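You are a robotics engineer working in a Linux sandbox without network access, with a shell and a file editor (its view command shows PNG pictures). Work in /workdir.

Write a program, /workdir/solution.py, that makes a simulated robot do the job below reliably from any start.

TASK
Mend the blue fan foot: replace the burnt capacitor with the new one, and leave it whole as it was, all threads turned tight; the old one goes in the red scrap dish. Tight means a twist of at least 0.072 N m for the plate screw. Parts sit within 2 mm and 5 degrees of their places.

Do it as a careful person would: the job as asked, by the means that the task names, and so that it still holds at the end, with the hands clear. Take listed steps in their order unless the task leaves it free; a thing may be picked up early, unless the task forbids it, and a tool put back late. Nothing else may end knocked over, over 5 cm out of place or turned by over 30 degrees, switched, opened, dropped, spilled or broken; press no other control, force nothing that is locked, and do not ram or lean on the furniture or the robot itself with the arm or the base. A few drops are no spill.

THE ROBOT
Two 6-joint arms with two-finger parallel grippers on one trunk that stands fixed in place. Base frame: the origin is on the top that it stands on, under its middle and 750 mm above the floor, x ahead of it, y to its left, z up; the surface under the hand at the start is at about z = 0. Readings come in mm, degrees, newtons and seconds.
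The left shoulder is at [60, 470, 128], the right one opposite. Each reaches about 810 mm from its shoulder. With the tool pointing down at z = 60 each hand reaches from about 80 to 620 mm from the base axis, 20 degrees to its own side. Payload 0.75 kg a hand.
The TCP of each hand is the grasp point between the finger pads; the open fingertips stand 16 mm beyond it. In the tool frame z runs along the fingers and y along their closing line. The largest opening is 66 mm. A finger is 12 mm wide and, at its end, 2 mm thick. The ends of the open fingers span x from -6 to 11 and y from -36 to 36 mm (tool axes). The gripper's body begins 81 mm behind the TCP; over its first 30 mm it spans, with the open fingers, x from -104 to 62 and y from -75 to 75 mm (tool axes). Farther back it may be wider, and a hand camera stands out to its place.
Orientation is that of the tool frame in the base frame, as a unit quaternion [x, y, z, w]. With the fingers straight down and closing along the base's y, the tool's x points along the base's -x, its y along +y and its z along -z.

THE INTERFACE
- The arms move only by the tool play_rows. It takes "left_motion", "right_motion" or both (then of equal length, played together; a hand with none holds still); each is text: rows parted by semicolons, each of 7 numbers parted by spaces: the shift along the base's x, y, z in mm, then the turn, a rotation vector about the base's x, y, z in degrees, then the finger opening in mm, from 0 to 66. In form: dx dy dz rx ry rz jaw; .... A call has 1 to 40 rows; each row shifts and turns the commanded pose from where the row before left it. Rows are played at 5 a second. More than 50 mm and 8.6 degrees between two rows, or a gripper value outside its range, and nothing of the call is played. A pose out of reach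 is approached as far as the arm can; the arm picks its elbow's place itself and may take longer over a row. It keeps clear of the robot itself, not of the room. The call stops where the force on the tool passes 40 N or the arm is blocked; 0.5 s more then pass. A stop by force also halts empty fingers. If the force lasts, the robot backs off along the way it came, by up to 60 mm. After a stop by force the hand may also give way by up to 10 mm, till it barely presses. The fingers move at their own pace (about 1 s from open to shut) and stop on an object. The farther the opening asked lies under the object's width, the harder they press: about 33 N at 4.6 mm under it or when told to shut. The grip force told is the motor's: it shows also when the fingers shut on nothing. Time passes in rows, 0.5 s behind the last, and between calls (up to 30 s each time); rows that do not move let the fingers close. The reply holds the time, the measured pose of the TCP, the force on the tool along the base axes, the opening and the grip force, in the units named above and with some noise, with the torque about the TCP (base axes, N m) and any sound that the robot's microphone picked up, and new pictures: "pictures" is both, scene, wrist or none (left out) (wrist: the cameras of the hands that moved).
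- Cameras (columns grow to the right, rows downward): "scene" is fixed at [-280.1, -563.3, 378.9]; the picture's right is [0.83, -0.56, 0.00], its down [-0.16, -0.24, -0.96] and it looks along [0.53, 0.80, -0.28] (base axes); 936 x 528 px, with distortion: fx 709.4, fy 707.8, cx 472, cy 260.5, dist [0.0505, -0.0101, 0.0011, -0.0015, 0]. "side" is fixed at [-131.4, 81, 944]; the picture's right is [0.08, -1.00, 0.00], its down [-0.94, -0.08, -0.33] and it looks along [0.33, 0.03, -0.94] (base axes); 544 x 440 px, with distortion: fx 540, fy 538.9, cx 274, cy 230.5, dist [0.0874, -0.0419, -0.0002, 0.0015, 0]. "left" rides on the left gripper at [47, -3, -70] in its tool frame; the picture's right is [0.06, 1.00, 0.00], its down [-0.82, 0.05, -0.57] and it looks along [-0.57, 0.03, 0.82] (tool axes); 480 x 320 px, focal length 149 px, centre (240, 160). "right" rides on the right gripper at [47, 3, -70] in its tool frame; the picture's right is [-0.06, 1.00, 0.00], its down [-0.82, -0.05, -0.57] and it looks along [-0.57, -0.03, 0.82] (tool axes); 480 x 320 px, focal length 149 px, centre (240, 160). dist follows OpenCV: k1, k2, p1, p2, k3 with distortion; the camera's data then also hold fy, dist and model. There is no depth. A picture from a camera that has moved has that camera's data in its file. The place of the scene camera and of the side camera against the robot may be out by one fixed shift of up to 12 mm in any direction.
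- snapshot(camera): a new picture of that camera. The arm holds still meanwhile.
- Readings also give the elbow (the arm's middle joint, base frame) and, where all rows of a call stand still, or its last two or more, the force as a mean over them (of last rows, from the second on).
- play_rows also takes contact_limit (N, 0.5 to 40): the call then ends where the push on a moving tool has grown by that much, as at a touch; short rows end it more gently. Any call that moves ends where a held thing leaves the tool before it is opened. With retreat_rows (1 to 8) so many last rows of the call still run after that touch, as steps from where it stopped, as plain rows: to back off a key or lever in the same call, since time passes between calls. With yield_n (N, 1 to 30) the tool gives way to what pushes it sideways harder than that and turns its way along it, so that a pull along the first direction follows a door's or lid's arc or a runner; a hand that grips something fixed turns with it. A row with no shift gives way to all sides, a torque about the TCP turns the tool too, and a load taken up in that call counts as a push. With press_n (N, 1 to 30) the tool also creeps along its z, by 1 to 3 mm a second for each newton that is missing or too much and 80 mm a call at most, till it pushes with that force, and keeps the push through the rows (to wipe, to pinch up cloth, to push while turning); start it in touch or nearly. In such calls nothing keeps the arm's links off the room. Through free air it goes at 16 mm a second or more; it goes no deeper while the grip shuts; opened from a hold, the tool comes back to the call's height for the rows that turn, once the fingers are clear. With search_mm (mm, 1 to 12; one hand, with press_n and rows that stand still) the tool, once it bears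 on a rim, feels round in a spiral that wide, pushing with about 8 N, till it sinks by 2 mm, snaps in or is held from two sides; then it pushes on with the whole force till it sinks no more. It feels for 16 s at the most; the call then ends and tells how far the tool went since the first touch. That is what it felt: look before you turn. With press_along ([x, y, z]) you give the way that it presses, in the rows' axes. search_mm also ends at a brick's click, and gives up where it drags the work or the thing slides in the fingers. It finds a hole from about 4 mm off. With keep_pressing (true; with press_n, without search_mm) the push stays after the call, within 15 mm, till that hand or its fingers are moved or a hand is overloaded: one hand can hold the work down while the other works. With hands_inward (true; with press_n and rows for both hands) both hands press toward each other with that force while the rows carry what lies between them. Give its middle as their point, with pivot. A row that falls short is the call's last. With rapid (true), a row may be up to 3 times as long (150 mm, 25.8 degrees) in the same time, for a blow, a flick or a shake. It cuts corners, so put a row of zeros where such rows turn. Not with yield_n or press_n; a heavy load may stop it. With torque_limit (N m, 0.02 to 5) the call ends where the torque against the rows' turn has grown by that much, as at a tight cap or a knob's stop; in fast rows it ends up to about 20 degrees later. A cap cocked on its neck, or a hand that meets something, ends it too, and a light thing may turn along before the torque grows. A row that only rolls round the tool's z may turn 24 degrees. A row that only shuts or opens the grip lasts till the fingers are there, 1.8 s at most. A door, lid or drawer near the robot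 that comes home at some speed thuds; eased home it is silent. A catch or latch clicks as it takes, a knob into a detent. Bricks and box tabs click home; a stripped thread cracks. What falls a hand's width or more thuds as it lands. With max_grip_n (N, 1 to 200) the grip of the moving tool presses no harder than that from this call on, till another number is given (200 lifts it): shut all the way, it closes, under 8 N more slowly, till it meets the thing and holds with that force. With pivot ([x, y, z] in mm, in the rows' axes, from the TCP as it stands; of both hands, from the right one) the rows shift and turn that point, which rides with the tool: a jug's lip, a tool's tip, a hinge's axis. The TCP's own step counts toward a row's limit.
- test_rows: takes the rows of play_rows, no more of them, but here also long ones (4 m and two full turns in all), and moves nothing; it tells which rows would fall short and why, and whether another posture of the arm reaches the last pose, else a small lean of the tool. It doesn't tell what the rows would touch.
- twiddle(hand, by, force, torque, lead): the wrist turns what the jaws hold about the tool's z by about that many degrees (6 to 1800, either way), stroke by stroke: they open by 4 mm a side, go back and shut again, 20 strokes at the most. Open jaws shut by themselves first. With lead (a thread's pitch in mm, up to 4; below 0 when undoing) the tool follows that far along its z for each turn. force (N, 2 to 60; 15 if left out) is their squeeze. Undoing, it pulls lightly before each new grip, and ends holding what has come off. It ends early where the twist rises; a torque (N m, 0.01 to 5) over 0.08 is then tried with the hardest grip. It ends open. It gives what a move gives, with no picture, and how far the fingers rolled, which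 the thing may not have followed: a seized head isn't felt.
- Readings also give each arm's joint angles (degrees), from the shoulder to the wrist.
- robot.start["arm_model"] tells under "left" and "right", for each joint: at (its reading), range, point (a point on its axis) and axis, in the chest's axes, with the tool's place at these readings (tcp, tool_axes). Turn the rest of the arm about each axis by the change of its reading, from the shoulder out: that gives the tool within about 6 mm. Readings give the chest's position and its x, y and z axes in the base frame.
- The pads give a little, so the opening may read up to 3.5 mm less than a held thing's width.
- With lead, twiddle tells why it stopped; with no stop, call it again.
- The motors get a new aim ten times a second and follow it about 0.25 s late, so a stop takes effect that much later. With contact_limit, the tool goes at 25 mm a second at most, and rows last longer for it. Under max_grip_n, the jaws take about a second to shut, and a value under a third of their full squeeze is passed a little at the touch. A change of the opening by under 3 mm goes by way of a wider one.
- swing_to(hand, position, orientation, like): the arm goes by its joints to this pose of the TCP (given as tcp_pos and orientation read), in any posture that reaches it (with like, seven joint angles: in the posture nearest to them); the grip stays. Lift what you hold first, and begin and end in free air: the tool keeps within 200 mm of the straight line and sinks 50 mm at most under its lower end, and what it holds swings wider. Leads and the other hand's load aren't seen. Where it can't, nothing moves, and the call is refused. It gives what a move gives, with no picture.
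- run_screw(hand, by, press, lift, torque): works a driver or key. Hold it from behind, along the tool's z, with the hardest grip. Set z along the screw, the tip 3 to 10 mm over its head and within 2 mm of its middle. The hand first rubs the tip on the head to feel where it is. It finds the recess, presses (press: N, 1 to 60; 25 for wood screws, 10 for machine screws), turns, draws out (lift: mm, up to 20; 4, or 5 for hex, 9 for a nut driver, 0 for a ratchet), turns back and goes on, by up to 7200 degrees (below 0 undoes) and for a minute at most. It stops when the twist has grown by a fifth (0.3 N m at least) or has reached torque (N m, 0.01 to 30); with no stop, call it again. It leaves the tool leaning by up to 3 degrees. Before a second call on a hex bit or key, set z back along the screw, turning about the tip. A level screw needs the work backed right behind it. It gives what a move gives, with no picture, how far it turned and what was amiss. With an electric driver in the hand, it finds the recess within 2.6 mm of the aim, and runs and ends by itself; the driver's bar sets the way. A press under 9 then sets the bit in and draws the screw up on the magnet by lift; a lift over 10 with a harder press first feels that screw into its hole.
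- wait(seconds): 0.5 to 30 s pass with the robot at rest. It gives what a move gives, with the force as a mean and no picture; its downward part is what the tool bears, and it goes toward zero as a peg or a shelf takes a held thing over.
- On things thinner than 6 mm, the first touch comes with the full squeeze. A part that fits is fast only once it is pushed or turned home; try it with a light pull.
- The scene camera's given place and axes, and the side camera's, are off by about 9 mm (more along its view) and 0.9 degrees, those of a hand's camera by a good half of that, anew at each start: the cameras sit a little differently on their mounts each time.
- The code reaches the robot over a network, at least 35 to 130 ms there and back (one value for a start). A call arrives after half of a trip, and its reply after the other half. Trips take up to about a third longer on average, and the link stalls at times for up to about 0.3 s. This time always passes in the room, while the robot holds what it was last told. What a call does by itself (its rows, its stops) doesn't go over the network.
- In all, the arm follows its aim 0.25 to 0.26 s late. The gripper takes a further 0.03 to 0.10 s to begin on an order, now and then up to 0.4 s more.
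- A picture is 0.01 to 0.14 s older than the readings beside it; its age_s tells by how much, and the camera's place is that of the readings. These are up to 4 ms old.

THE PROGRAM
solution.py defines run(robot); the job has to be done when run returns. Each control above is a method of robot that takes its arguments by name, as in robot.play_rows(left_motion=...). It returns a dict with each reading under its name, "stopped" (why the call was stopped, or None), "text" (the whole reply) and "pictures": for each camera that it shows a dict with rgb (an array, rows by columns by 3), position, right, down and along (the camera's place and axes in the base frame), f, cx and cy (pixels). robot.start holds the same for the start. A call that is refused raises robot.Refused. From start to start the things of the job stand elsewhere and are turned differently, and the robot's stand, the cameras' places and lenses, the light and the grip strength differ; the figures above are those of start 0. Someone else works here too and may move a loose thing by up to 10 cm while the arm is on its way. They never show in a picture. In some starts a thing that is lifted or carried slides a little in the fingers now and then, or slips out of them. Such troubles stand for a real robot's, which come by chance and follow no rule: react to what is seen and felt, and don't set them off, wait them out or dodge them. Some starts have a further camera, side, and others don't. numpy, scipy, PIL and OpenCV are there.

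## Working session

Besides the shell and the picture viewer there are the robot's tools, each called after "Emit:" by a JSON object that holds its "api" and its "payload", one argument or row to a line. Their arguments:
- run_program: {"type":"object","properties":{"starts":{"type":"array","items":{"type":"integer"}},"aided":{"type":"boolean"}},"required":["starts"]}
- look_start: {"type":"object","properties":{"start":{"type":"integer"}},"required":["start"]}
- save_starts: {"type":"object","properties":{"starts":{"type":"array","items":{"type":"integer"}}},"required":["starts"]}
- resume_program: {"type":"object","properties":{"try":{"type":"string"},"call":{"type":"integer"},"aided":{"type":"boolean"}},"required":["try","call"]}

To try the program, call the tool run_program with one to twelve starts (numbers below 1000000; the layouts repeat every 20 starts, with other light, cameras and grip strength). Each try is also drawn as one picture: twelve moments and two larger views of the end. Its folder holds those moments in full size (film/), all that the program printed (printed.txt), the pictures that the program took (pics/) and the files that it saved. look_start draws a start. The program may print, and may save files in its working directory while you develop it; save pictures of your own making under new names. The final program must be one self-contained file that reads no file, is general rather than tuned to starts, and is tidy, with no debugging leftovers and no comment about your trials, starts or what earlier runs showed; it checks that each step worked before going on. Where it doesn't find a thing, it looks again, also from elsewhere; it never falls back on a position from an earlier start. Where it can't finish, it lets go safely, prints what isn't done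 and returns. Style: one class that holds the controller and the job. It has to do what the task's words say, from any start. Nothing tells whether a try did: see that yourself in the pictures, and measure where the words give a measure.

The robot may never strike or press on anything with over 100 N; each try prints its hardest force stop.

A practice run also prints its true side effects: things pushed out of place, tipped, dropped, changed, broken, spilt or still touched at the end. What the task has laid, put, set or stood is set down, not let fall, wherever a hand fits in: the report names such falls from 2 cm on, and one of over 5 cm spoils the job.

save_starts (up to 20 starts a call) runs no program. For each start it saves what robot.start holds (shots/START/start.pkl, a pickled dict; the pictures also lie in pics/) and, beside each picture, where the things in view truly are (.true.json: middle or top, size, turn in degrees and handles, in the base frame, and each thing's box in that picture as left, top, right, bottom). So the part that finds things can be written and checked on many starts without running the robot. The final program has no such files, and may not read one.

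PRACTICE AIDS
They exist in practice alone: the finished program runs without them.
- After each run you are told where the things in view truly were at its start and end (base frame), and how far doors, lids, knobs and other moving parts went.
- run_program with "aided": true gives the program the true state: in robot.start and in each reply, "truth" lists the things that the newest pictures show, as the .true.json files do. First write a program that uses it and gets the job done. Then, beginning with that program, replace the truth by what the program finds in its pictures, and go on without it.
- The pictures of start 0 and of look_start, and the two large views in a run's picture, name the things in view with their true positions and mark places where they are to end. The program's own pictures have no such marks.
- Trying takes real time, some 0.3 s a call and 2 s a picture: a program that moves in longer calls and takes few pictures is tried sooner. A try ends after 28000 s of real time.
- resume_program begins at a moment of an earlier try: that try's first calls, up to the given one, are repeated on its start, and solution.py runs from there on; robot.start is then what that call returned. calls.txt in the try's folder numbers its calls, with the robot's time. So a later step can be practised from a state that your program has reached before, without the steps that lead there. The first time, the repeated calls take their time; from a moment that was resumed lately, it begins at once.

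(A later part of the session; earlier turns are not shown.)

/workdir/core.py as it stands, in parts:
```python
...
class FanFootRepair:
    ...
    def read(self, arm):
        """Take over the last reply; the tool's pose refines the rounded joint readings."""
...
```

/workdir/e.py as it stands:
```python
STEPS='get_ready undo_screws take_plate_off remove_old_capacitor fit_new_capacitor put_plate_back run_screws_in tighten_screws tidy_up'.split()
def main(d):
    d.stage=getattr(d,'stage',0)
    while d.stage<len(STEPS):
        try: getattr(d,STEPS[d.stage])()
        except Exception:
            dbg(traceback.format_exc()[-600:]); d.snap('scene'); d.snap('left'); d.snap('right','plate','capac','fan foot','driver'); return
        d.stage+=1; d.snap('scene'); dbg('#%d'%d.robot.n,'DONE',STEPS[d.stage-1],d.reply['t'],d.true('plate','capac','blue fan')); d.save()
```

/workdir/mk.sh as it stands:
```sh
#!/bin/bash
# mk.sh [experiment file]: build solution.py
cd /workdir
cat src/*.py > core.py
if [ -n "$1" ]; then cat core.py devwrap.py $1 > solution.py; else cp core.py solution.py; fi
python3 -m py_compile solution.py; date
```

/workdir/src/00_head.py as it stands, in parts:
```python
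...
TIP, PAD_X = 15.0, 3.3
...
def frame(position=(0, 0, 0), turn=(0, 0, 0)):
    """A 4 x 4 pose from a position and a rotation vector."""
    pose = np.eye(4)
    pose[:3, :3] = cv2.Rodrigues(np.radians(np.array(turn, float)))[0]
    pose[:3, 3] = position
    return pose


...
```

```bash
cd /workdir && cat src/30_setup.py src/40_screws.py src/50_plate.py src/60_capacitor.py
```

```text
    # ------------------------------------------------------------------ getting ready

    def park(self, arm):
        """Draw the hand up and back to its own side."""
        shoulder = arm.points[1] + arm.offsets[6:]
        self.move(arm, self.overhead(arm, self.pose(arm), PARK_Z), 40)
        self.move(arm, upright((shoulder[0] + 130, shoulder[1] - 130 * arm.side, PARK_Z), -60 * arm.side), 40)

    def use(self, arm):
        """Make room for this arm."""
        other = self.left if arm is self.right else self.right
        if other.command[1, 3] * other.side < 270 or other.command[2, 3] < 240:
            self.park(other)
        return arm

    def calibrate(self, arm, spot):
        """Learn how the camera sits on the hand, and where the foot is; the search begins at a spot in the base frame."""
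        yaw = -90 * arm.side
        for aside in (0, 60, -40, 120):
            arm.offsets[:] = 0
            x, y = spot[0], spot[1] + aside * arm.side
            self.move(arm, upright((x, y + 60 * arm.side, PARK_Z), yaw), 40, jaw=30)
            views = [self.picture(arm)]
            self.move(arm, upright((x, y, 200 if aside < 100 else PARK_Z), yaw), 40, jaw=66)
            arm.mount, agreed = self.fit_mount(arm, views + [self.picture(arm)])
            view = self.picture(arm)
            camera = self.find_foot(view)
            step, _, found = self.fit_rim(view, camera, np.diag(np.array([10, 10, 10, 3, 3, 3]) ** -2.0))
            if agreed > 0.5 and found > 0.6:
                break
        else:
            raise RuntimeError(f"the {arm.name} camera doesn't find the fan foot")
        tool = nudge(camera, step) @ np.linalg.inv(arm.mount)
        arm.offsets[6:8] = gap(tool, self.pose(arm))[:2]
        for _ in range(3):
            slopes = np.c_[self.forward(arm, arm.joints + arm.offsets[:6])[1], np.eye(6)[:, :3]]
            expected = slopes @ arm.doubt @ slopes.T + np.diag([2, 2, 2, 0.5, 0.5, 0.5]) ** 2
            arm.offsets += arm.doubt @ slopes.T @ np.linalg.solve(expected, gap(tool, self.pose(arm)))
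        for (x, y, z), turn in (((0, 20, 140), 0), ((0, 20, 130), 80), ((40, 40, 125), 0)):
            self.move(arm, upright((x, y * arm.side, z), yaw + turn * arm.side))
            self.look(arm)
        self.inspect(arm)

    def inspect(self, arm):
        """Look at the foot from above till its place is certain; gives the last view."""
        for x, y, z in ((0, 20, 120), (0, 15, 110), (20, 30, 140), (-20, 10, 150), (0, 20, 120)):
            self.travel(arm, upright((x, y * arm.side, z), -90 * arm.side), 66 if arm.load is None else 0)
            view = self.look(arm)
            if view.agreed > 0.6 and np.linalg.norm(view.surprise[:3]) < 2.5:
                return view
            self.unsettle(3, 1)
        raise RuntimeError("the fan foot isn't seen in its place")

    def slide_tray(self, arm, distance):
        """Shift the tray along its length by the rib of the screwed-on plate; gives how far it went."""
        self.inspect(arm)
        require(self.grasp(arm, SEAT @ RIB_GRIP, 34), "the plate's rib can't be gripped")
        start = self.pose(arm)
        lead = np.sign(distance) * np.array([3.0, 8, 0])
        for share in np.linspace(0, 1, int(abs(distance) / 15) + 3)[1:]:
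            goal = frame((0, share * distance, 0)) @ start
            self.move(arm, frame(lead) @ goal, 8, learn=False)
            lead = np.clip(lead + 0.7 * gap(goal, self.pose(arm))[:3], [-10, -16, -2], [10, 16, 2])
        moved = gap(self.pose(arm), start)
        self.move(arm, self.pose(arm), learn=False)
        self.set_jaw(arm, 34)
        self.move(arm, raised(self.pose(arm), 25))
        for each in (self.left, self.right):
            each.offsets[6:8] -= moved[:2]
        self.unsettle(4, 2)
        self.inspect(arm)
        return moved[1]

    def grasp(self, arm, grip, jaw):
        """Come down on a thing and shut the fingers on it; False if they don't get it."""
        self.travel(arm, raised(grip, 40), jaw)
        self.move(arm, raised(grip, 14), 15)
        if self.steer(arm, grip[:3, 3]) and self.set_jaw(arm, 0) and arm.opening > 3:
            return True
        self.set_jaw(arm, jaw)
        self.move(arm, raised(grip, 40))
        return False

    def release(self, arm, push, jaw):
        """Take the push off a thing that has been set down, let go of it and rise."""
        self.press(arm, -push)
        self.set_jaw(arm, jaw)
        arm.load = None
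        self.move(arm, raised(self.pose(arm), 30), 10, learn=False)

    def set_down(self, arm, goal, jaw):
        self.steer(arm, raised(goal, 4)[:3, 3], 3)
        self.release(arm, self.touch_down(arm, raised(goal, -12)[:3, 3], 3), jaw)

    # ------------------------------------------------------------------ the screws, by hand

    @staticmethod
    def roll_rows(arm, angle, jaw):
        """Rows that only roll the wrist; above zero is the way that tightens."""
        count = int(abs(angle) / 23.9) + 1
        return [(np.r_[0, 0, 0, arm.command[:3, 2] * angle / count], jaw)] * count

    def pinch_screw(self, arm, screw, yaw, rise):
        """Take hold of a screw's head that stands this far out."""
        for aside in PECKS[:4]:
            grip = upright(screw + aside + [0, 0, PLATE_Z + TIP + rise], yaw) @ frame((-1.5, 0, 0))
            self.travel(arm, raised(grip, 30), 26)
            self.move(arm, raised(grip, 12), 15)
            self.steer(arm, grip[:3, 3], 3)
            self.set_jaw(arm, 0)
            if abs(arm.opening - HEAD_WIDTH) < 1.5:
                return
            self.set_jaw(arm, 26)
            self.move(arm, raised(grip, 30))
            self.unsettle()
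            self.inspect(arm)
            rise = max(rise - 1.5, -1)
        raise RuntimeError("a screw's head can't be gripped")

    def spin_screws(self, arm, way, strokes):
        """Twirl the two screws on this arm's side, stroke by stroke; way is 1 to run them in and -1 to undo them."""
        for screw in SCREWS[SCREWS[:, 1] * arm.side > 0]:
            self.unsettle()
            self.inspect(arm)
            for done in range(0, strokes, 2):
                rise = np.clip(0.3 * (done if way < 0 else 10 - done), 0, 3) - 0.5
                if abs(arm.opening - HEAD_WIDTH) > 1.5:
                    self.set_jaw(arm, 26)
                    self.pinch_screw(arm, screw, -20 * arm.side + way * STROKE / 2, rise)
                lift = np.clip(PLATE_Z + TIP + rise - self.pose(arm)[2, 3], -0.8, 0.8)
                stroke = (self.roll_rows(arm, way * STROKE, 0) + [(STILL, 16)] + self.roll_rows(arm, -way * STROKE, 16)
                          + [(np.r_[0, 0, lift / 2, 0, 0, 0], 16), (STILL, 0)])
                self.play(arm, 2 * stroke)
            self.set_jaw(arm, 22)
            self.move(arm, raised(self.pose(arm), 30), learn=False)

    # ------------------------------------------------------------------ the plate

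    def lift_plate(self, arm, pose):
        """Take the plate by its rib and raise it till its screws hang free."""
        require(self.grasp(arm, pose @ RIB_GRIP, 34), "the plate's rib can't be gripped")
        arm.load = np.linalg.inv(RIB_GRIP)
        self.steer(arm, raised(self.pose(arm), 18)[:3, 3], 3)

    def see_held_plate(self, arm):
        view = self.picture(arm)
        pose, agreed = fit_body(view, view.colour, self.pose(arm) @ arm.load, PLATE, (0.1, 5, 5, 3, 1.5, 1),
                                (10, 6, 4, 2.5, 1.5))
        dbg('held plate %.2f' % agreed, gap(RIB_GRIP @ np.linalg.inv(self.pose(arm)) @ pose, np.eye(4)))
        require(arm.opening > 10, "the plate slipped out of the hand")
        arm.load = np.linalg.inv(self.pose(arm)) @ pose
        return view

    def take_plate_off(self):
        """Rest the plate across a corner of the tray, where its screws can hang down."""
        arm = self.use(self.left)
        self.find_dish(arm)
        self.unsettle()
        self.inspect(arm)
        self.lift_plate(arm, SEAT)
        view = self.see_held_plate(arm)
        rim = project(view, view.camera, place(self.pose(arm) @ arm.load, rounded_square(77.5, 27.5, 1)[0]))
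        dbg('rim along', sample(view.blue, rim).sum() / sample(view.free, rim).sum())
        self.plate = frame((-97 * np.sign(self.dish[0, 3]), 232, 16))
        rest = self.plate @ np.linalg.inv(arm.load)
        self.move(arm, raised(rest, 55), 25)
        self.move(arm, raised(rest, 18), 15)
        self.set_down(arm, rest, 22)

    def put_plate_back(self):
        arm = self.use(self.left)
        self.unsettle()
        self.inspect(arm)
        self.travel(arm, frame((0, 20, 70)) @ self.plate @ RIB_GRIP, 66)
        view = self.picture(arm)
        self.plate, agreed = fit_body(view, view.colour, self.plate, PLATE[:2], (5, 5, 3, 2, 2, 3), (10, 6, 4, 2.5, 1.5))
        dbg('rest plate %.2f' % agreed, gap(self.plate, np.eye(4)))
        self.lift_plate(arm, self.plate)
        self.move(arm, raised(self.pose(arm), 42), 15)
        self.see_held_plate(arm)
        self.move(arm, raised(SEAT, 22) @ np.linalg.inv(arm.load), 25)
        self.see_held_plate(arm)
        seat = SEAT @ np.linalg.inv(arm.load)
        self.move(arm, raised(seat, 20), 10)
        for aside in PECKS:
            self.steer(arm, seat[:3, 3] + aside + [0, 0, 6])
            push = self.touch_down(arm, seat[:3, 3] + aside - [0, 0, 5], 3)
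            dbg('peck', gap(self.pose(arm), seat)); self.snap(arm, 'plate')
            if gap(self.pose(arm), seat)[2] < 0.7:
                break
        self.release(arm, push, 22)
        self.plate = None


    # ------------------------------------------------------------------ the capacitors

    def see_capacitor(self, view, near, reach):
        """The best place within reach for the new capacitor, whose top is an even, cool grey; and its score."""
        red, green, blue = cv2.split(np.log(view.colour + 10))
        cool = blue - 0.3 * red - 0.9 * green
        grey = view.free * (abs(blue - red - 0.1) < 0.14) * (abs(green - red - 0.02) < 0.07) * (green < 4.62)
        grey *= 1 - cover(view, FOOT)
        if self.plate is not None:
            grey *= 1 - cover(view, place(self.plate, PLATE[0]))
        if self.holder is not None:
            grey *= 1 - cover(view, np.vstack([circle(19, self.holder + [0, 0, z]) for z in (25, 130)]))
        layers, best = cv2.merge([cool, cool ** 2, grey]), (None, 0.0)
        for yaw in range(0, 180, 9):
            places = place(frame((*near[:2], CAPACITOR[2]), (0, 0, yaw)), grid(reach + 25, 1.5))
            places[..., 2] += MAT_Z * (2 * abs(places[..., :2]) < TRAY).all(2)
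            plan = top_view(view, layers, places)
            mean, square, share = cv2.split(cv2.blur(plan, (7, 23)))
            ends, flanks = cv2.blur(plan[..., 0], (9, 3)), cv2.blur(plan[..., 0], (3, 23))
            sides = mean - np.array([np.roll(ends, 14, 0), np.roll(ends, -14, 0),
                                     np.roll(flanks, 7, 1), np.roll(flanks, -7, 1)])
            score = (sides.min(0) + sides.mean(0)) / (2 * np.sqrt(abs(square - mean ** 2)) + 0.03)
            score *= (share > 0.85) & (sides.min(0) > 0.01) & (abs(places[..., 0] - 50) < 170)
            score *= np.linalg.norm(places[..., :2] - near[:2], axis=2) < reach
            _, peak, _, (j, i) = cv2.minMaxLoc(score)
            if peak > best[1]:
                best = frame(places[i, j] - [0, 0, CAPACITOR[2] / 2], (0, 0, yaw)), peak
        return best

    def plan_grip(self, pose, goals, arms):
        """The arm, grip, opening and goal that move a capacitor from its pose to one of the goals with most room."""
        def room(arm, tool, jaw):
            postures = [self.joints_for(arm, raised(tool, height)) for height in (0, 70)]
            if any(joints is None or joints[2] < 25 or abs(joints[5]) > 168 for joints in postures):
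                return -np.inf
            return min(self.clearance(arm, postures[0], jaw), self.clearance(arm, postures[1], 66), 12,
                       postures[1][2] / 4)
        best = 0, None
        for tilt, turn in product((0, -15, 15, -30, 30, -45, 45), (0, 180, 90, 270)):
            grip = frame((0, 0, 3), (0, 0, turn)) @ frame(turn=(0, 180 + tilt, 0)) @ frame((-PAD_X, 0, 2 - TIP))
            jaw, merit = (52, 7 - abs(tilt) / 12) if turn % 180 else (30, 10 - abs(tilt) / 12)
            for arm, goal in product(arms, goals):
                if merit + 12 > best[0]:
                    least = min(room(arm, pose @ grip, jaw), room(arm, goal @ grip, jaw - 8))
                    if least > 1 and merit + least > best[0]:
                        best = merit + least, (arm, grip, jaw, goal)
        require(best[1], "no hand gets at the capacitor")
        return best[1]

    def find_dish(self, arm):
        for x, y in ((0, 150), (30, 215), (90, 90), (-40, 90), (60, 280)):
            self.travel(arm, upright((x, y, 250), -90), arm.jaw if arm.load is not None else 66)
            view = self.picture(arm)
            for pose, *sizes in patches(view, view.red > 0.06, 24):
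                if np.abs(np.subtract(sizes, DISH)).max() < 15:
                    self.dish = pose
                    return
        raise RuntimeError("the red dish isn't found")

    def remove_old_capacitor(self):
        """Pull the burnt capacitor with the left hand while the right one holds the foot down, and put it in the dish."""
        arm, helper = self.use(self.left), self.right
        self.unsettle()
        self.inspect(arm)
        grip = frame((0, 0, 7), (0, -30, 0)) @ frame(turn=(180, 0, 0)) @ frame((-PAD_X, 0, -10))
        grip = np.linalg.inv(SOCKET) @ frame((0, 0, 38.5), (-30, 0, 0)) @ upright((0, 0, 0), -90) @ frame((-PAD_X, 0, -10))
        self.move(arm, frame((0, 200, 120)) @ SOCKET @ grip, jaw=34)
        self.inspect(helper)
        wall = frame((-77.5, -45, 42), (25, 0, 0)) @ upright((0, 0, 0), 90) @ frame((-PAD_X, 0, 0))
        self.move(helper, raised(wall, 43), jaw=30)
        self.move(helper, raised(wall, 5), 10, learn=False)
        self.set_jaw(helper, 0)
        self.show(helper, 'pinch')
        require(self.grasp(arm, SOCKET @ grip, 34), "the burnt capacitor can't be gripped")
        arm.load = np.linalg.inv(grip)
        self.move(arm, raised(self.pose(arm), 24), 3, learn=False)
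        self.move(arm, raised(SOCKET @ grip, 55), 15)
        self.show(arm, 'pulled'); self.snap(arm, 'burnt', 'blue fan')
        require(arm.opening > 10, "the burnt capacitor slipped out of the hand")
        self.set_jaw(helper, 30)
        self.move(helper, raised(wall, 60), learn=False)
        self.park(helper)
        goal = frame(np.r_[self.dish[:2, 3], DISH_Z + CAPACITOR[2] / 2] - SOCKET[:3, 3]) @ SOCKET @ grip
        self.move(arm, raised(goal, 62))
        self.move(arm, raised(goal, 20), 15)
        self.snap(arm, 'burnt', 'dish')
        self.set_down(arm, goal, 28)
        self.snap(arm, 'burnt', 'dish')

    def spot_capacitor(self, arm, near, reach):
        """Take a picture and fit the new capacitor's top near a place; None if it isn't there."""
        view = self.picture(arm)
        pose, score = self.see_capacitor(view, near, reach)
        dbg('#%d' % self.robot.n, 'spot %.1f' % score, pose is not None and gap(pose, np.eye(4)))
        if score < 1.8:
            return None
        pose, agreed = fit_body(view, view.colour, pose, [BLOCK[0][1::2]], (2, 2, 0.5, 0.1, 0.1, 5), (2.5, 1.5, 1.5))
        dbg('     fit %.2f' % agreed, gap(pose, np.eye(4)), self.true('new cap'))
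        return pose if agreed > 0.6 else None

    def find_capacitor(self):
        for arm, x, y in ((self.left, 40, 130), (self.left, 110, 30), (self.right, 10, -150), (self.right, 100, -60),
                          (self.right, -20, -240), (self.left, 60, 230)):
            self.travel(self.use(arm), upright((x, y, 255 if abs(y) > 100 else 170), -90 * arm.side), 66)
            pose = self.spot_capacitor(arm, (x, y), 150)
            if pose is not None:
                return pose
        raise RuntimeError("the new capacitor isn't found")

    def fit_new_capacitor(self):
        goals = [SOCKET, SOCKET @ frame(turn=(0, 0, 180))]
        pose = self.find_capacitor()
        arm, grip, jaw, goal = self.plan_grip(pose, goals, (self.left, self.right))
        dbg('plan', arm.name, jaw, Rotation.from_matrix((grip @ frame(turn=(0, 180, 0)))[:3, :3]).as_euler('ZYX', degrees=True))
        self.use(arm)
        for height in (70, 35):
            self.travel(arm, raised(pose @ grip, height), 66 if height > 50 else max(jaw, 45))
            seen = self.spot_capacitor(arm, pose[:3, 3], 25)
            pose = min((seen, seen @ frame(turn=(0, 0, 180))), key=lambda p: abs(gap(p, pose)[5])) if seen is not None else pose
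        require(self.grasp(arm, pose @ grip, jaw), "the new capacitor can't be gripped")
        arm.load = np.linalg.inv(grip)
        self.show(arm, 'grip'); self.snap(arm, 'new cap')
        self.move(arm, raised(self.pose(arm), 70), 15)
        self.snap(arm, 'new cap')
        self.unsettle()
        self.inspect(arm)
        seat = goal @ np.linalg.inv(arm.load)
        self.travel(arm, raised(seat, 50))
        self.snap(arm)
        for aside in PECKS:
            self.move(arm, raised(seat, 25), 15)
            self.snap(arm, 'new cap', 'blue fan')
            self.steer(arm, seat[:3, 3] + aside + [0, 0, 13])
            push = self.touch_down(arm, seat[:3, 3] + aside - [0, 0, 3], 4)
            dbg('peck', push, gap(self.pose(arm), seat)); self.snap(arm, 'new cap')
            if gap(self.pose(arm), seat)[2] < 6:
                break
        for _ in range(4):
            self.press(arm, 7); push += 7
            dbg('press', arm.force, gap(self.pose(arm), seat)); self.snap(arm, 'new cap')
        self.release(arm, push, jaw - 4)
        self.snap(arm, 'new cap', 'blue fan')
```

```bash
cd /workdir && cat src/70_driver.py src/80_job.py src/90_tail.py devwrap.py; cat lib.py; cat tmp/b.py
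```

```text
    # ------------------------------------------------------------------ the screwdriver

    def see_cap(self, arm, near, within):
        """The middle of the screwdriver's red cap, if it shows near this place."""
        view = self.picture(arm)
        for pose, length, width in patches(view, view.red > 0.06, CAP_Z):
            if 25 < width <= length < 45 and np.linalg.norm(pose[:2, 3] - near[:2]) < within:
                return pose[:3, 3]
        return None

    def find_driver(self, arm):
        """Find the screwdriver that stands on the right half of the tray, and end above it."""
        for x, y in ((0, -170), (40, -220), (-40, -140)):
            self.travel(arm, upright((x, y, PARK_Z), 90), 66)
            cap = self.see_cap(arm, (0, -220), 125)
            if cap is not None:
                self.move(arm, upright((*cap[:2], OVERHEAD_Z), DRIVER_YAW))
                cap = self.see_cap(arm, cap, 8)
            if cap is not None:
                self.holder = np.r_[cap[:2], HOLDER_Z]
                return
        raise RuntimeError("the screwdriver isn't found")

    def take_driver(self, arm):
        self.find_driver(arm)
        grip = upright((*self.holder[:2], HANDLE_Z), DRIVER_YAW)
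        self.move(arm, raised(grip, 10), 20)
        self.steer(arm, grip[:3, 3], 3)
        self.set_jaw(arm, 0)
        require(20 < arm.opening < 38, "the screwdriver's handle was missed")
        length = self.pose(arm)[2, 3] - DRIVER_TIP_Z
        self.move(arm, raised(self.pose(arm), 98), 8)
        self.measure_tip(arm, length)

    def measure_tip(self, arm, length):
        """Find the driver's black tip in the hand, against the pale mat."""
        self.move(arm, upright((15, -200, 240), DRIVER_YAW))
        view = self.picture(arm)
        around = np.mgrid[-6:6:0.1, -6:6:0.1].reshape(2, -1).T + project(view, arm.mount, (0, 0, length))
        bar = ndimage.gaussian_filter(np.log(view.light + 10), (0.9, 1.3), order=(2, 0))
        pixel = around[np.argmax(ndimage.map_coordinates(bar, around.T[::-1]))]
        ray = arm.mount[:3, :3] @ np.r_[(pixel - view.centre) / view.f, 1]
        arm.load = frame(arm.mount[:3, 3] + ray * (length - 6 - arm.mount[2, 3]) / ray[2] + [-1.2, 0, 6])
        return view

    def return_driver(self, arm):
        """Stand the screwdriver in its holder again."""
        for aside in PECKS:
            view = self.measure_tip(arm, arm.load[2, 3])
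            self.holder, score = find_ring(view, self.holder, 14, 4, 10)
            dbg(self.holder, score, arm.load[:3,3])
            mouth = upright(self.holder + aside, DRIVER_YAW) @ np.linalg.inv(arm.load)
            self.move(arm, raised(mouth, 14))
            self.steer(arm, raised(mouth, 3)[:3, 3])
            if not self.touch_down(arm, raised(mouth, -7)[:3, 3], 6):
                break
            self.move(arm, raised(mouth, 14))
        else:
            raise RuntimeError("the screwdriver doesn't go into its holder")
        home = raised(mouth, DRIVER_TIP_Z - HOLDER_Z)
        self.move(arm, raised(home, 4), 6, learn=False)
        self.touch_down(arm, raised(home, -2)[:3, 3])
        self.show(arm,'home')
        self.set_jaw(arm, 66)
        arm.load = None
        self.move(arm, self.overhead(arm, self.pose(arm)), 20)

    def tighten(self, arm, screw):
        """Set the driver into a screw and turn till the twist is well over what is asked."""
        turn = arm.load @ frame(turn=(0, 0, 6)) @ np.linalg.inv(arm.load)
        for aside in PECKS:
            head = upright(screw + aside + [0, 0, PLATE_Z + HEAD_HEIGHT], 115) @ np.linalg.inv(arm.load)
            self.travel(arm, raised(head, 20))
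            self.unsettle(0.6, 0.3)
            self.look(arm)
            self.move(arm, raised(head, 11))
            self.steer(arm, raised(head, 3)[:3, 3])
            push = self.touch_down(arm, raised(head, -8)[:3, 3], 3)
            self.press(arm, 8)
            poses = [arm.command @ np.linalg.matrix_power(turn, row) for row in range(31)]
            j = arm.joints[5]; p0 = gap(self.pose(arm) @ arm.load, frame(screw))[:3]
            stopped = not self.play(arm, [(gap(*pair), 0) for pair in zip(poses[1:], poses)], torque_limit=TWIST)
            tip = (self.pose(arm) @ arm.load)[:3, 3]
            dbg('tighten', screw[:2], p0, tip - screw, stopped, '%.0f' % (arm.joints[5] - j))
            if not stopped:
                self.press(arm, -8 - push)
            self.move(arm, raised(self.pose(arm), 22), learn=False)
            if stopped:
                return
        raise RuntimeError("a screw doesn't get tight")

    # ------------------------------------------------------------------ the job

    def get_ready(self):
        for arm in (self.left, self.right):
            self.swing(arm, arm.joints)
        self.calibrate(self.use(self.left), (175, 35))
        self.tray_shift = self.slide_tray(self.left, WORK_Y + self.left.offsets[7])

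    def undo_screws(self):
        self.spin_screws(self.left, -1, 14)
        self.calibrate(self.use(self.right), -self.left.offsets[6:8] - [0, 15])
        self.find_driver(self.right)
        self.spin_screws(self.right, -1, 14)

    def run_screws_in(self):
        for arm in (self.left, self.right):
            self.spin_screws(self.use(arm), 1, 14)

    def tighten_screws(self):
        self.take_driver(self.right)
        for screw in SCREWS[[2, 1, 0, 3]]:
            self.tighten(self.right, screw)
        self.return_driver(self.right)

    def tidy_up(self):
        self.slide_tray(self.use(self.left), -self.tray_shift)
        self.park(self.left)

    def run(self):
        pass


def run(robot):
    FanFootRepair(robot).run()

# ---- development wrapper
import pickle, copy, time, os, traceback
def dbg(*a):
    with open('dbg.txt','a') as f: print(*a,file=f)
np.set_printoptions(precision=2, suppress=True, linewidth=200, floatmode='fixed')
class Proxy:
    def __init__(s, robot):
        s.r=robot; s.start=robot.start; s.Refused=robot.Refused; s.log=[robot.start]; s.job=None; s.n=0; s.truth=robot.start.get('truth',[])
    def __getattr__(s, name):
        f=getattr(s.r,name)
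        def call(**k):
            if s.job is not None: s.log[-1]['state']=s.job.state()
            rep=f(**k); s.n+=1
            rec=dict(rep); rec['call']=(name,k); rec['n']=s.n; s.log.append(rec)
            if rep.get('truth'): s.truth=rep['truth']
            ex=[l for l in rep['text'].split('\n') if not l.startswith(('left_','right_','chest','t:','left joints','right joints','taken','stops so far'))]
            if ex: dbg('  !',s.n,name,ex)
            return rep
        return call
class Dev(FanFootRepair):
    def __init__(s, robot, resume=None):
        p=Proxy(robot); super().__init__(p); p.job=s
        if resume:
            for name,n in resume:
                L=pickle.load(open(f'/workdir/runs/{name}/log.pkl','rb')); r=[r for r in L if r.get('n')==n][0]
                if abs([q['t'] for q in L if 't' in q and q.get('n',0)<=n][-1]-robot.start['t'])<3: break
            old=pickle.loads(r['state'])
            for k in ('left','right'): getattr(s,k).__dict__.update(old.pop(k).__dict__)
            s.__dict__.update(old); p.n=n; p.log[0]['n']=n
            if r is not L[-1]:
                prev=pickle.loads([q for q in L if q.get('n')==n-1][0]['state'])
                for k in ('left','right'): getattr(s,k).command=prev[k].command; getattr(s,k).jaw=prev[k].jaw
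    def state(s): return pickle.dumps({k:v for k,v in s.__dict__.items() if k not in('robot','reply')})
    def save(s):
        s.robot.log[-1]['state']=s.state(); pickle.dump(s.robot.log,open('log.pkl','wb'))
    def show(s,arm,tag=''):
        P=s.pose(arm)
        dbg('#%d'%s.robot.n,tag,'t',s.reply['t'],P[:3,3],Rotation.from_matrix((P@frame(turn=(0,180,0)))[:3,:3]).as_euler('zxy',degrees=True),'F',arm.force,'Mz',arm.moment[2],'o',arm.opening)
    def true(s,*n): return ' | '.join('%s %d %d %d y%d t%d'%(t['name'][:7],*t['centre'],t.get('yaw') or 0,t.get('tilt') or 0) for t in s.robot.truth if any(k in t['name'] for k in n) and 'centre' in t)
    def snap(s,a,*n): s.robot.snapshot(camera=a if isinstance(a,str) else a.name); n and dbg('   ',s.true(*n))
    def look(s,arm,*a,**k):
        v=super().look(arm,*a,**k); dbg('#%d'%s.robot.n,'look',arm.name,'%.2f'%v.agreed,v.surprise); return v
    def move(s,arm,goal,*a,**k):
        r=super().move(arm,goal,*a,**k)
        with open('moves.txt','a') as f: print('#%d'%s.robot.n,arm.name,goal[:3,3],gap(s.pose(arm),goal),arm.lead[:3],arm.force,file=f)
        return r
def run(robot):
    d=Dev(robot,globals().get('RESUME'))
    try: main(d)
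    finally: d.save()
import pickle,sys,numpy as np,glob,os
sys.path.insert(0,'/workdir')
from core import *
np.set_printoptions(precision=2, suppress=True, linewidth=220, floatmode='fixed')
class Fake:
    def __init__(s,start): s.start=start
    def snapshot(s,camera): return s.rep
def views(run,hand=None,sel=None):
    """yield (n, job, arm, view, rec) for each hand picture of a run"""
    L=pickle.load(open(f'/workdir/runs/{run}/log.pkl','rb'))
    F=Fake(L[0]); j=FanFootRepair(F)
    for r in L[1:]:
        for nm in ('left','right'):
            if nm in r.get('pictures',{}) and hand in (None,nm) and 'state' in r and (sel is None or r['n'] in sel):
                j.__dict__.update(pickle.loads(r['state'])); F.rep=r; a=getattr(j,nm)
                v=j.picture(a); v.rgb=r['pictures'][nm]['rgb']
                yield r['n'],j,a,v,r
def crop(v,c,w,h,sc,pts=(),txt='',img=None):
    x0,y0=int(c[0])-w//2,int(c[1])-h//2
    im=v.rgb[...,::-1] if img is None else np.clip(img,0,255).astype(np.uint8)
    if im.ndim==2: im=np.dstack([im]*3)
    im=cv2.copyMakeBorder(im,300,300,300,300,0)[y0+300:y0+300+h,x0+300:x0+300+w]
    im=cv2.resize(im,None,fx=sc,fy=sc,interpolation=cv2.INTER_CUBIC)
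    for k,P in enumerate(pts):
        for p in np.reshape(P,(-1,2)):
            cv2.circle(im,tuple(np.int32(np.clip(((p-[x0,y0])+.5)*sc*16,-1e6,1e6))),18,[(0,255,0),(0,0,255),(255,255,0),(255,0,255)][k%4],-1,cv2.LINE_AA,4)
    cv2.putText(im,str(txt),(2,12),0,.42,(0,255,255))
    return im
def sheet(ims,cols,out='/workdir/tmp/m.png'):
    ims=list(ims)
    while len(ims)%cols: ims.append(0*ims[0])
    cv2.imwrite(out,np.vstack([np.hstack(ims[i:i+cols]) for i in range(0,len(ims),cols)]))

def plan(v,cam,c,half,res,z,img=None):
    """top view: image right = -y, up = +x"""
    x,y=np.mgrid[half:-half:-res,half:-half:-res]
    px=project(v,cam,np.stack([x+c[0],y+c[1],np.full(x.shape,float(z))],-1)).astype(np.float32)
    im=np.ascontiguousarray(v.rgb[...,::-1]) if img is None else np.clip(img,0,255).astype(np.uint8)
    im=cv2.remap(im,px[...,0],px[...,1],cv2.INTER_CUBIC)
    return im if im.ndim==3 else np.dstack([im]*3)
def mark(im,c,half,res,pts,col=(0,255,0)):
    for p in np.reshape(pts,(-1,np.shape(pts)[-1])):
        cv2.circle(im,(int((half-(p[1]-c[1]))/res*16),int((half-(p[0]-c[0]))/res*16)),14,col,-1,cv2.LINE_AA,4)
    return im
def circ(c,r,n=24):
    a=np.arange(n)*2*np.pi/n
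    return np.array(c,float)+r*np.c_[np.cos(a),np.sin(a),0*a][:,:len(c)]
def state(run,n):
    L=pickle.load(open(f'/workdir/runs/{run}/log.pkl','rb'))
    return SimpleNamespace(**pickle.loads([r for r in L if r.get('n')==n][0]['state']))
def trace(run,hand,n0,n1):
    L=pickle.load(open(f'/workdir/runs/{run}/log.pkl','rb')); j=FanFootRepair(Fake(L[0]))
    for r in L[1:]:
        if n0<=r['n']<=n1 and 't' in r and 'state' in r:
            yield r,j,pickle.loads(r['state'])[hand]
def sil(v,P,parts): return project(v,v.camera,place(P,silhouette(v,P,parts)[0]))
def pr(P): return np.r_[P[:3,3],Rotation.from_matrix(P[:3,:3]).as_euler('xyz',degrees=True)]
def tr(r,*n): return ' | '.join('%s %d %d %d y%d t%d'%(t['name'][:7],*t['centre'],t.get('yaw') or 0,t.get('tilt') or 0) for t in r.get('truth',[]) if any(k in t['name'] for k in n) and 'centre' in t)
from lib import *
import time
D=pickle.load(open('tmp/caps.pkl','rb'))
out=[];bad=[];ims=[]
j=SimpleNamespace(holder=np.array([74,-204,83.]))
for s,n,v,P,C,dish,vis in D:
    p,sc=FanFootRepair.see_capacitor(j,v,P[:3,3],190)
    if vis:
        r,g,b=np.log(sample(v.colour,project(v,v.camera,place(C,[[x,0,12.5] for x in(-8,0,8)]))).mean(0)+10); print('%d/%d %.2f %.2f'%(s,n,b-r,g-r),end='; ')
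    if p is None:
        if vis: bad.append((0,s,n,True))
        continue
    e=pr(p)-pr(C); e[5]=wrap(e[5],180)
    if np.linalg.norm(e[:2])<10: out.append('%d/%d %.1f'%(s,n,sc))
    else:
        bad.append((round(float(sc),1),s,n,bool(vis))); ims.append((sc,crop(v,project(v,v.camera,p[:3,3]),60,60,3,[sil(v,p,BLOCK)[::2]],txt='%d %.2f'%(s,sc))))
print('\n',out,'\n  bad',sorted(bad)[::-1][:8],'\n  missed',[b for b in bad if b[3]])
sheet([i for s,i in sorted(ims,key=lambda q:-q[0])[:8]],8)
```

```bash
cd /workdir && sed -i 's/j=SimpleNamespace(holder=np.array(\[74,-204,83.\]))/j=SimpleNamespace(holder=np.array([74,-204,83.]),plate=None)/' tmp/b.py && ./py tmp/b.py 2>&1 | tail -5 | cut -c1-1500; python3 - <<'E'
import re
p='/workdir/src/60_capacitor.py'; s=open(p).read()
s=s.replace("        grip = frame((0, 0, 7), (0, -30, 0)) @ frame(turn=(180, 0, 0)) @ frame((-PAD_X, 0, -10))\n","")
open(p,'w').write(s)
E
./mk.sh e.py
```

```text
101/54 0.05 0.02; 101/56 0.07 0.01; 101/61 0.04 -0.01; 101/63 0.07 -0.01; 102/37 0.01 -0.01; 102/59 0.16 0.03; 102/61 0.13 0.04; 102/64 0.09 0.02; 102/66 0.11 0.03; 107/37 0.06 0.02; 107/59 0.07 0.02; 107/61 0.06 0.01; 107/64 0.12 0.02; 107/66 0.11 0.02; 108/59 0.07 0.02; 108/62 0.13 0.03; 108/64 0.14 0.03; 110/59 0.08 0.04; 110/62 0.14 0.03; 110/64 0.12 0.03; 112/37 0.08 0.02; 112/39 0.06 0.02; 112/54 0.07 0.04; 118/34 0.11 0.03; 118/56 0.08 0.05; 118/58 0.08 0.04; 118/61 0.12 0.03; 118/63 0.12 0.03; 119/37 0.08 0.04; 119/39 0.07 0.02; 119/54 0.10 0.03; 119/56 0.06 0.02; 
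 ['101/54 5.1', '101/56 4.2', '102/37 2.4', '102/59 4.3', '102/61 3.0', '102/64 2.9', '102/66 3.2', '107/37 2.9', '107/59 4.2', '107/61 3.9', '107/64 4.1', '107/66 4.7', '108/59 3.4', '108/62 4.2', '108/64 3.8', '110/59 4.6', '110/62 3.7', '110/64 3.3', '112/37 3.8', '112/39 3.2', '112/54 2.4', '118/56 1.8', '118/58 2.6', '118/61 2.9', '118/63 3.1', '119/37 4.0', '119/39 2.5'] 
  bad [(2.3, 108, 35, False), (2.1, 110, 35, False), (2.0, 119, 54, True), (1.7, 110, 55, False), (1.6, 119, 56, True), (1.5, 119, 61, False), (1.4, 112, 34, False), (1.4, 107, 40, False)] 
  missed [(0, 101, 61, True), (0, 101, 63, True), (0, 118, 34, True), (2.0, 119, 54, True), (1.6, 119, 56, True)]
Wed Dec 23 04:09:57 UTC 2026
```

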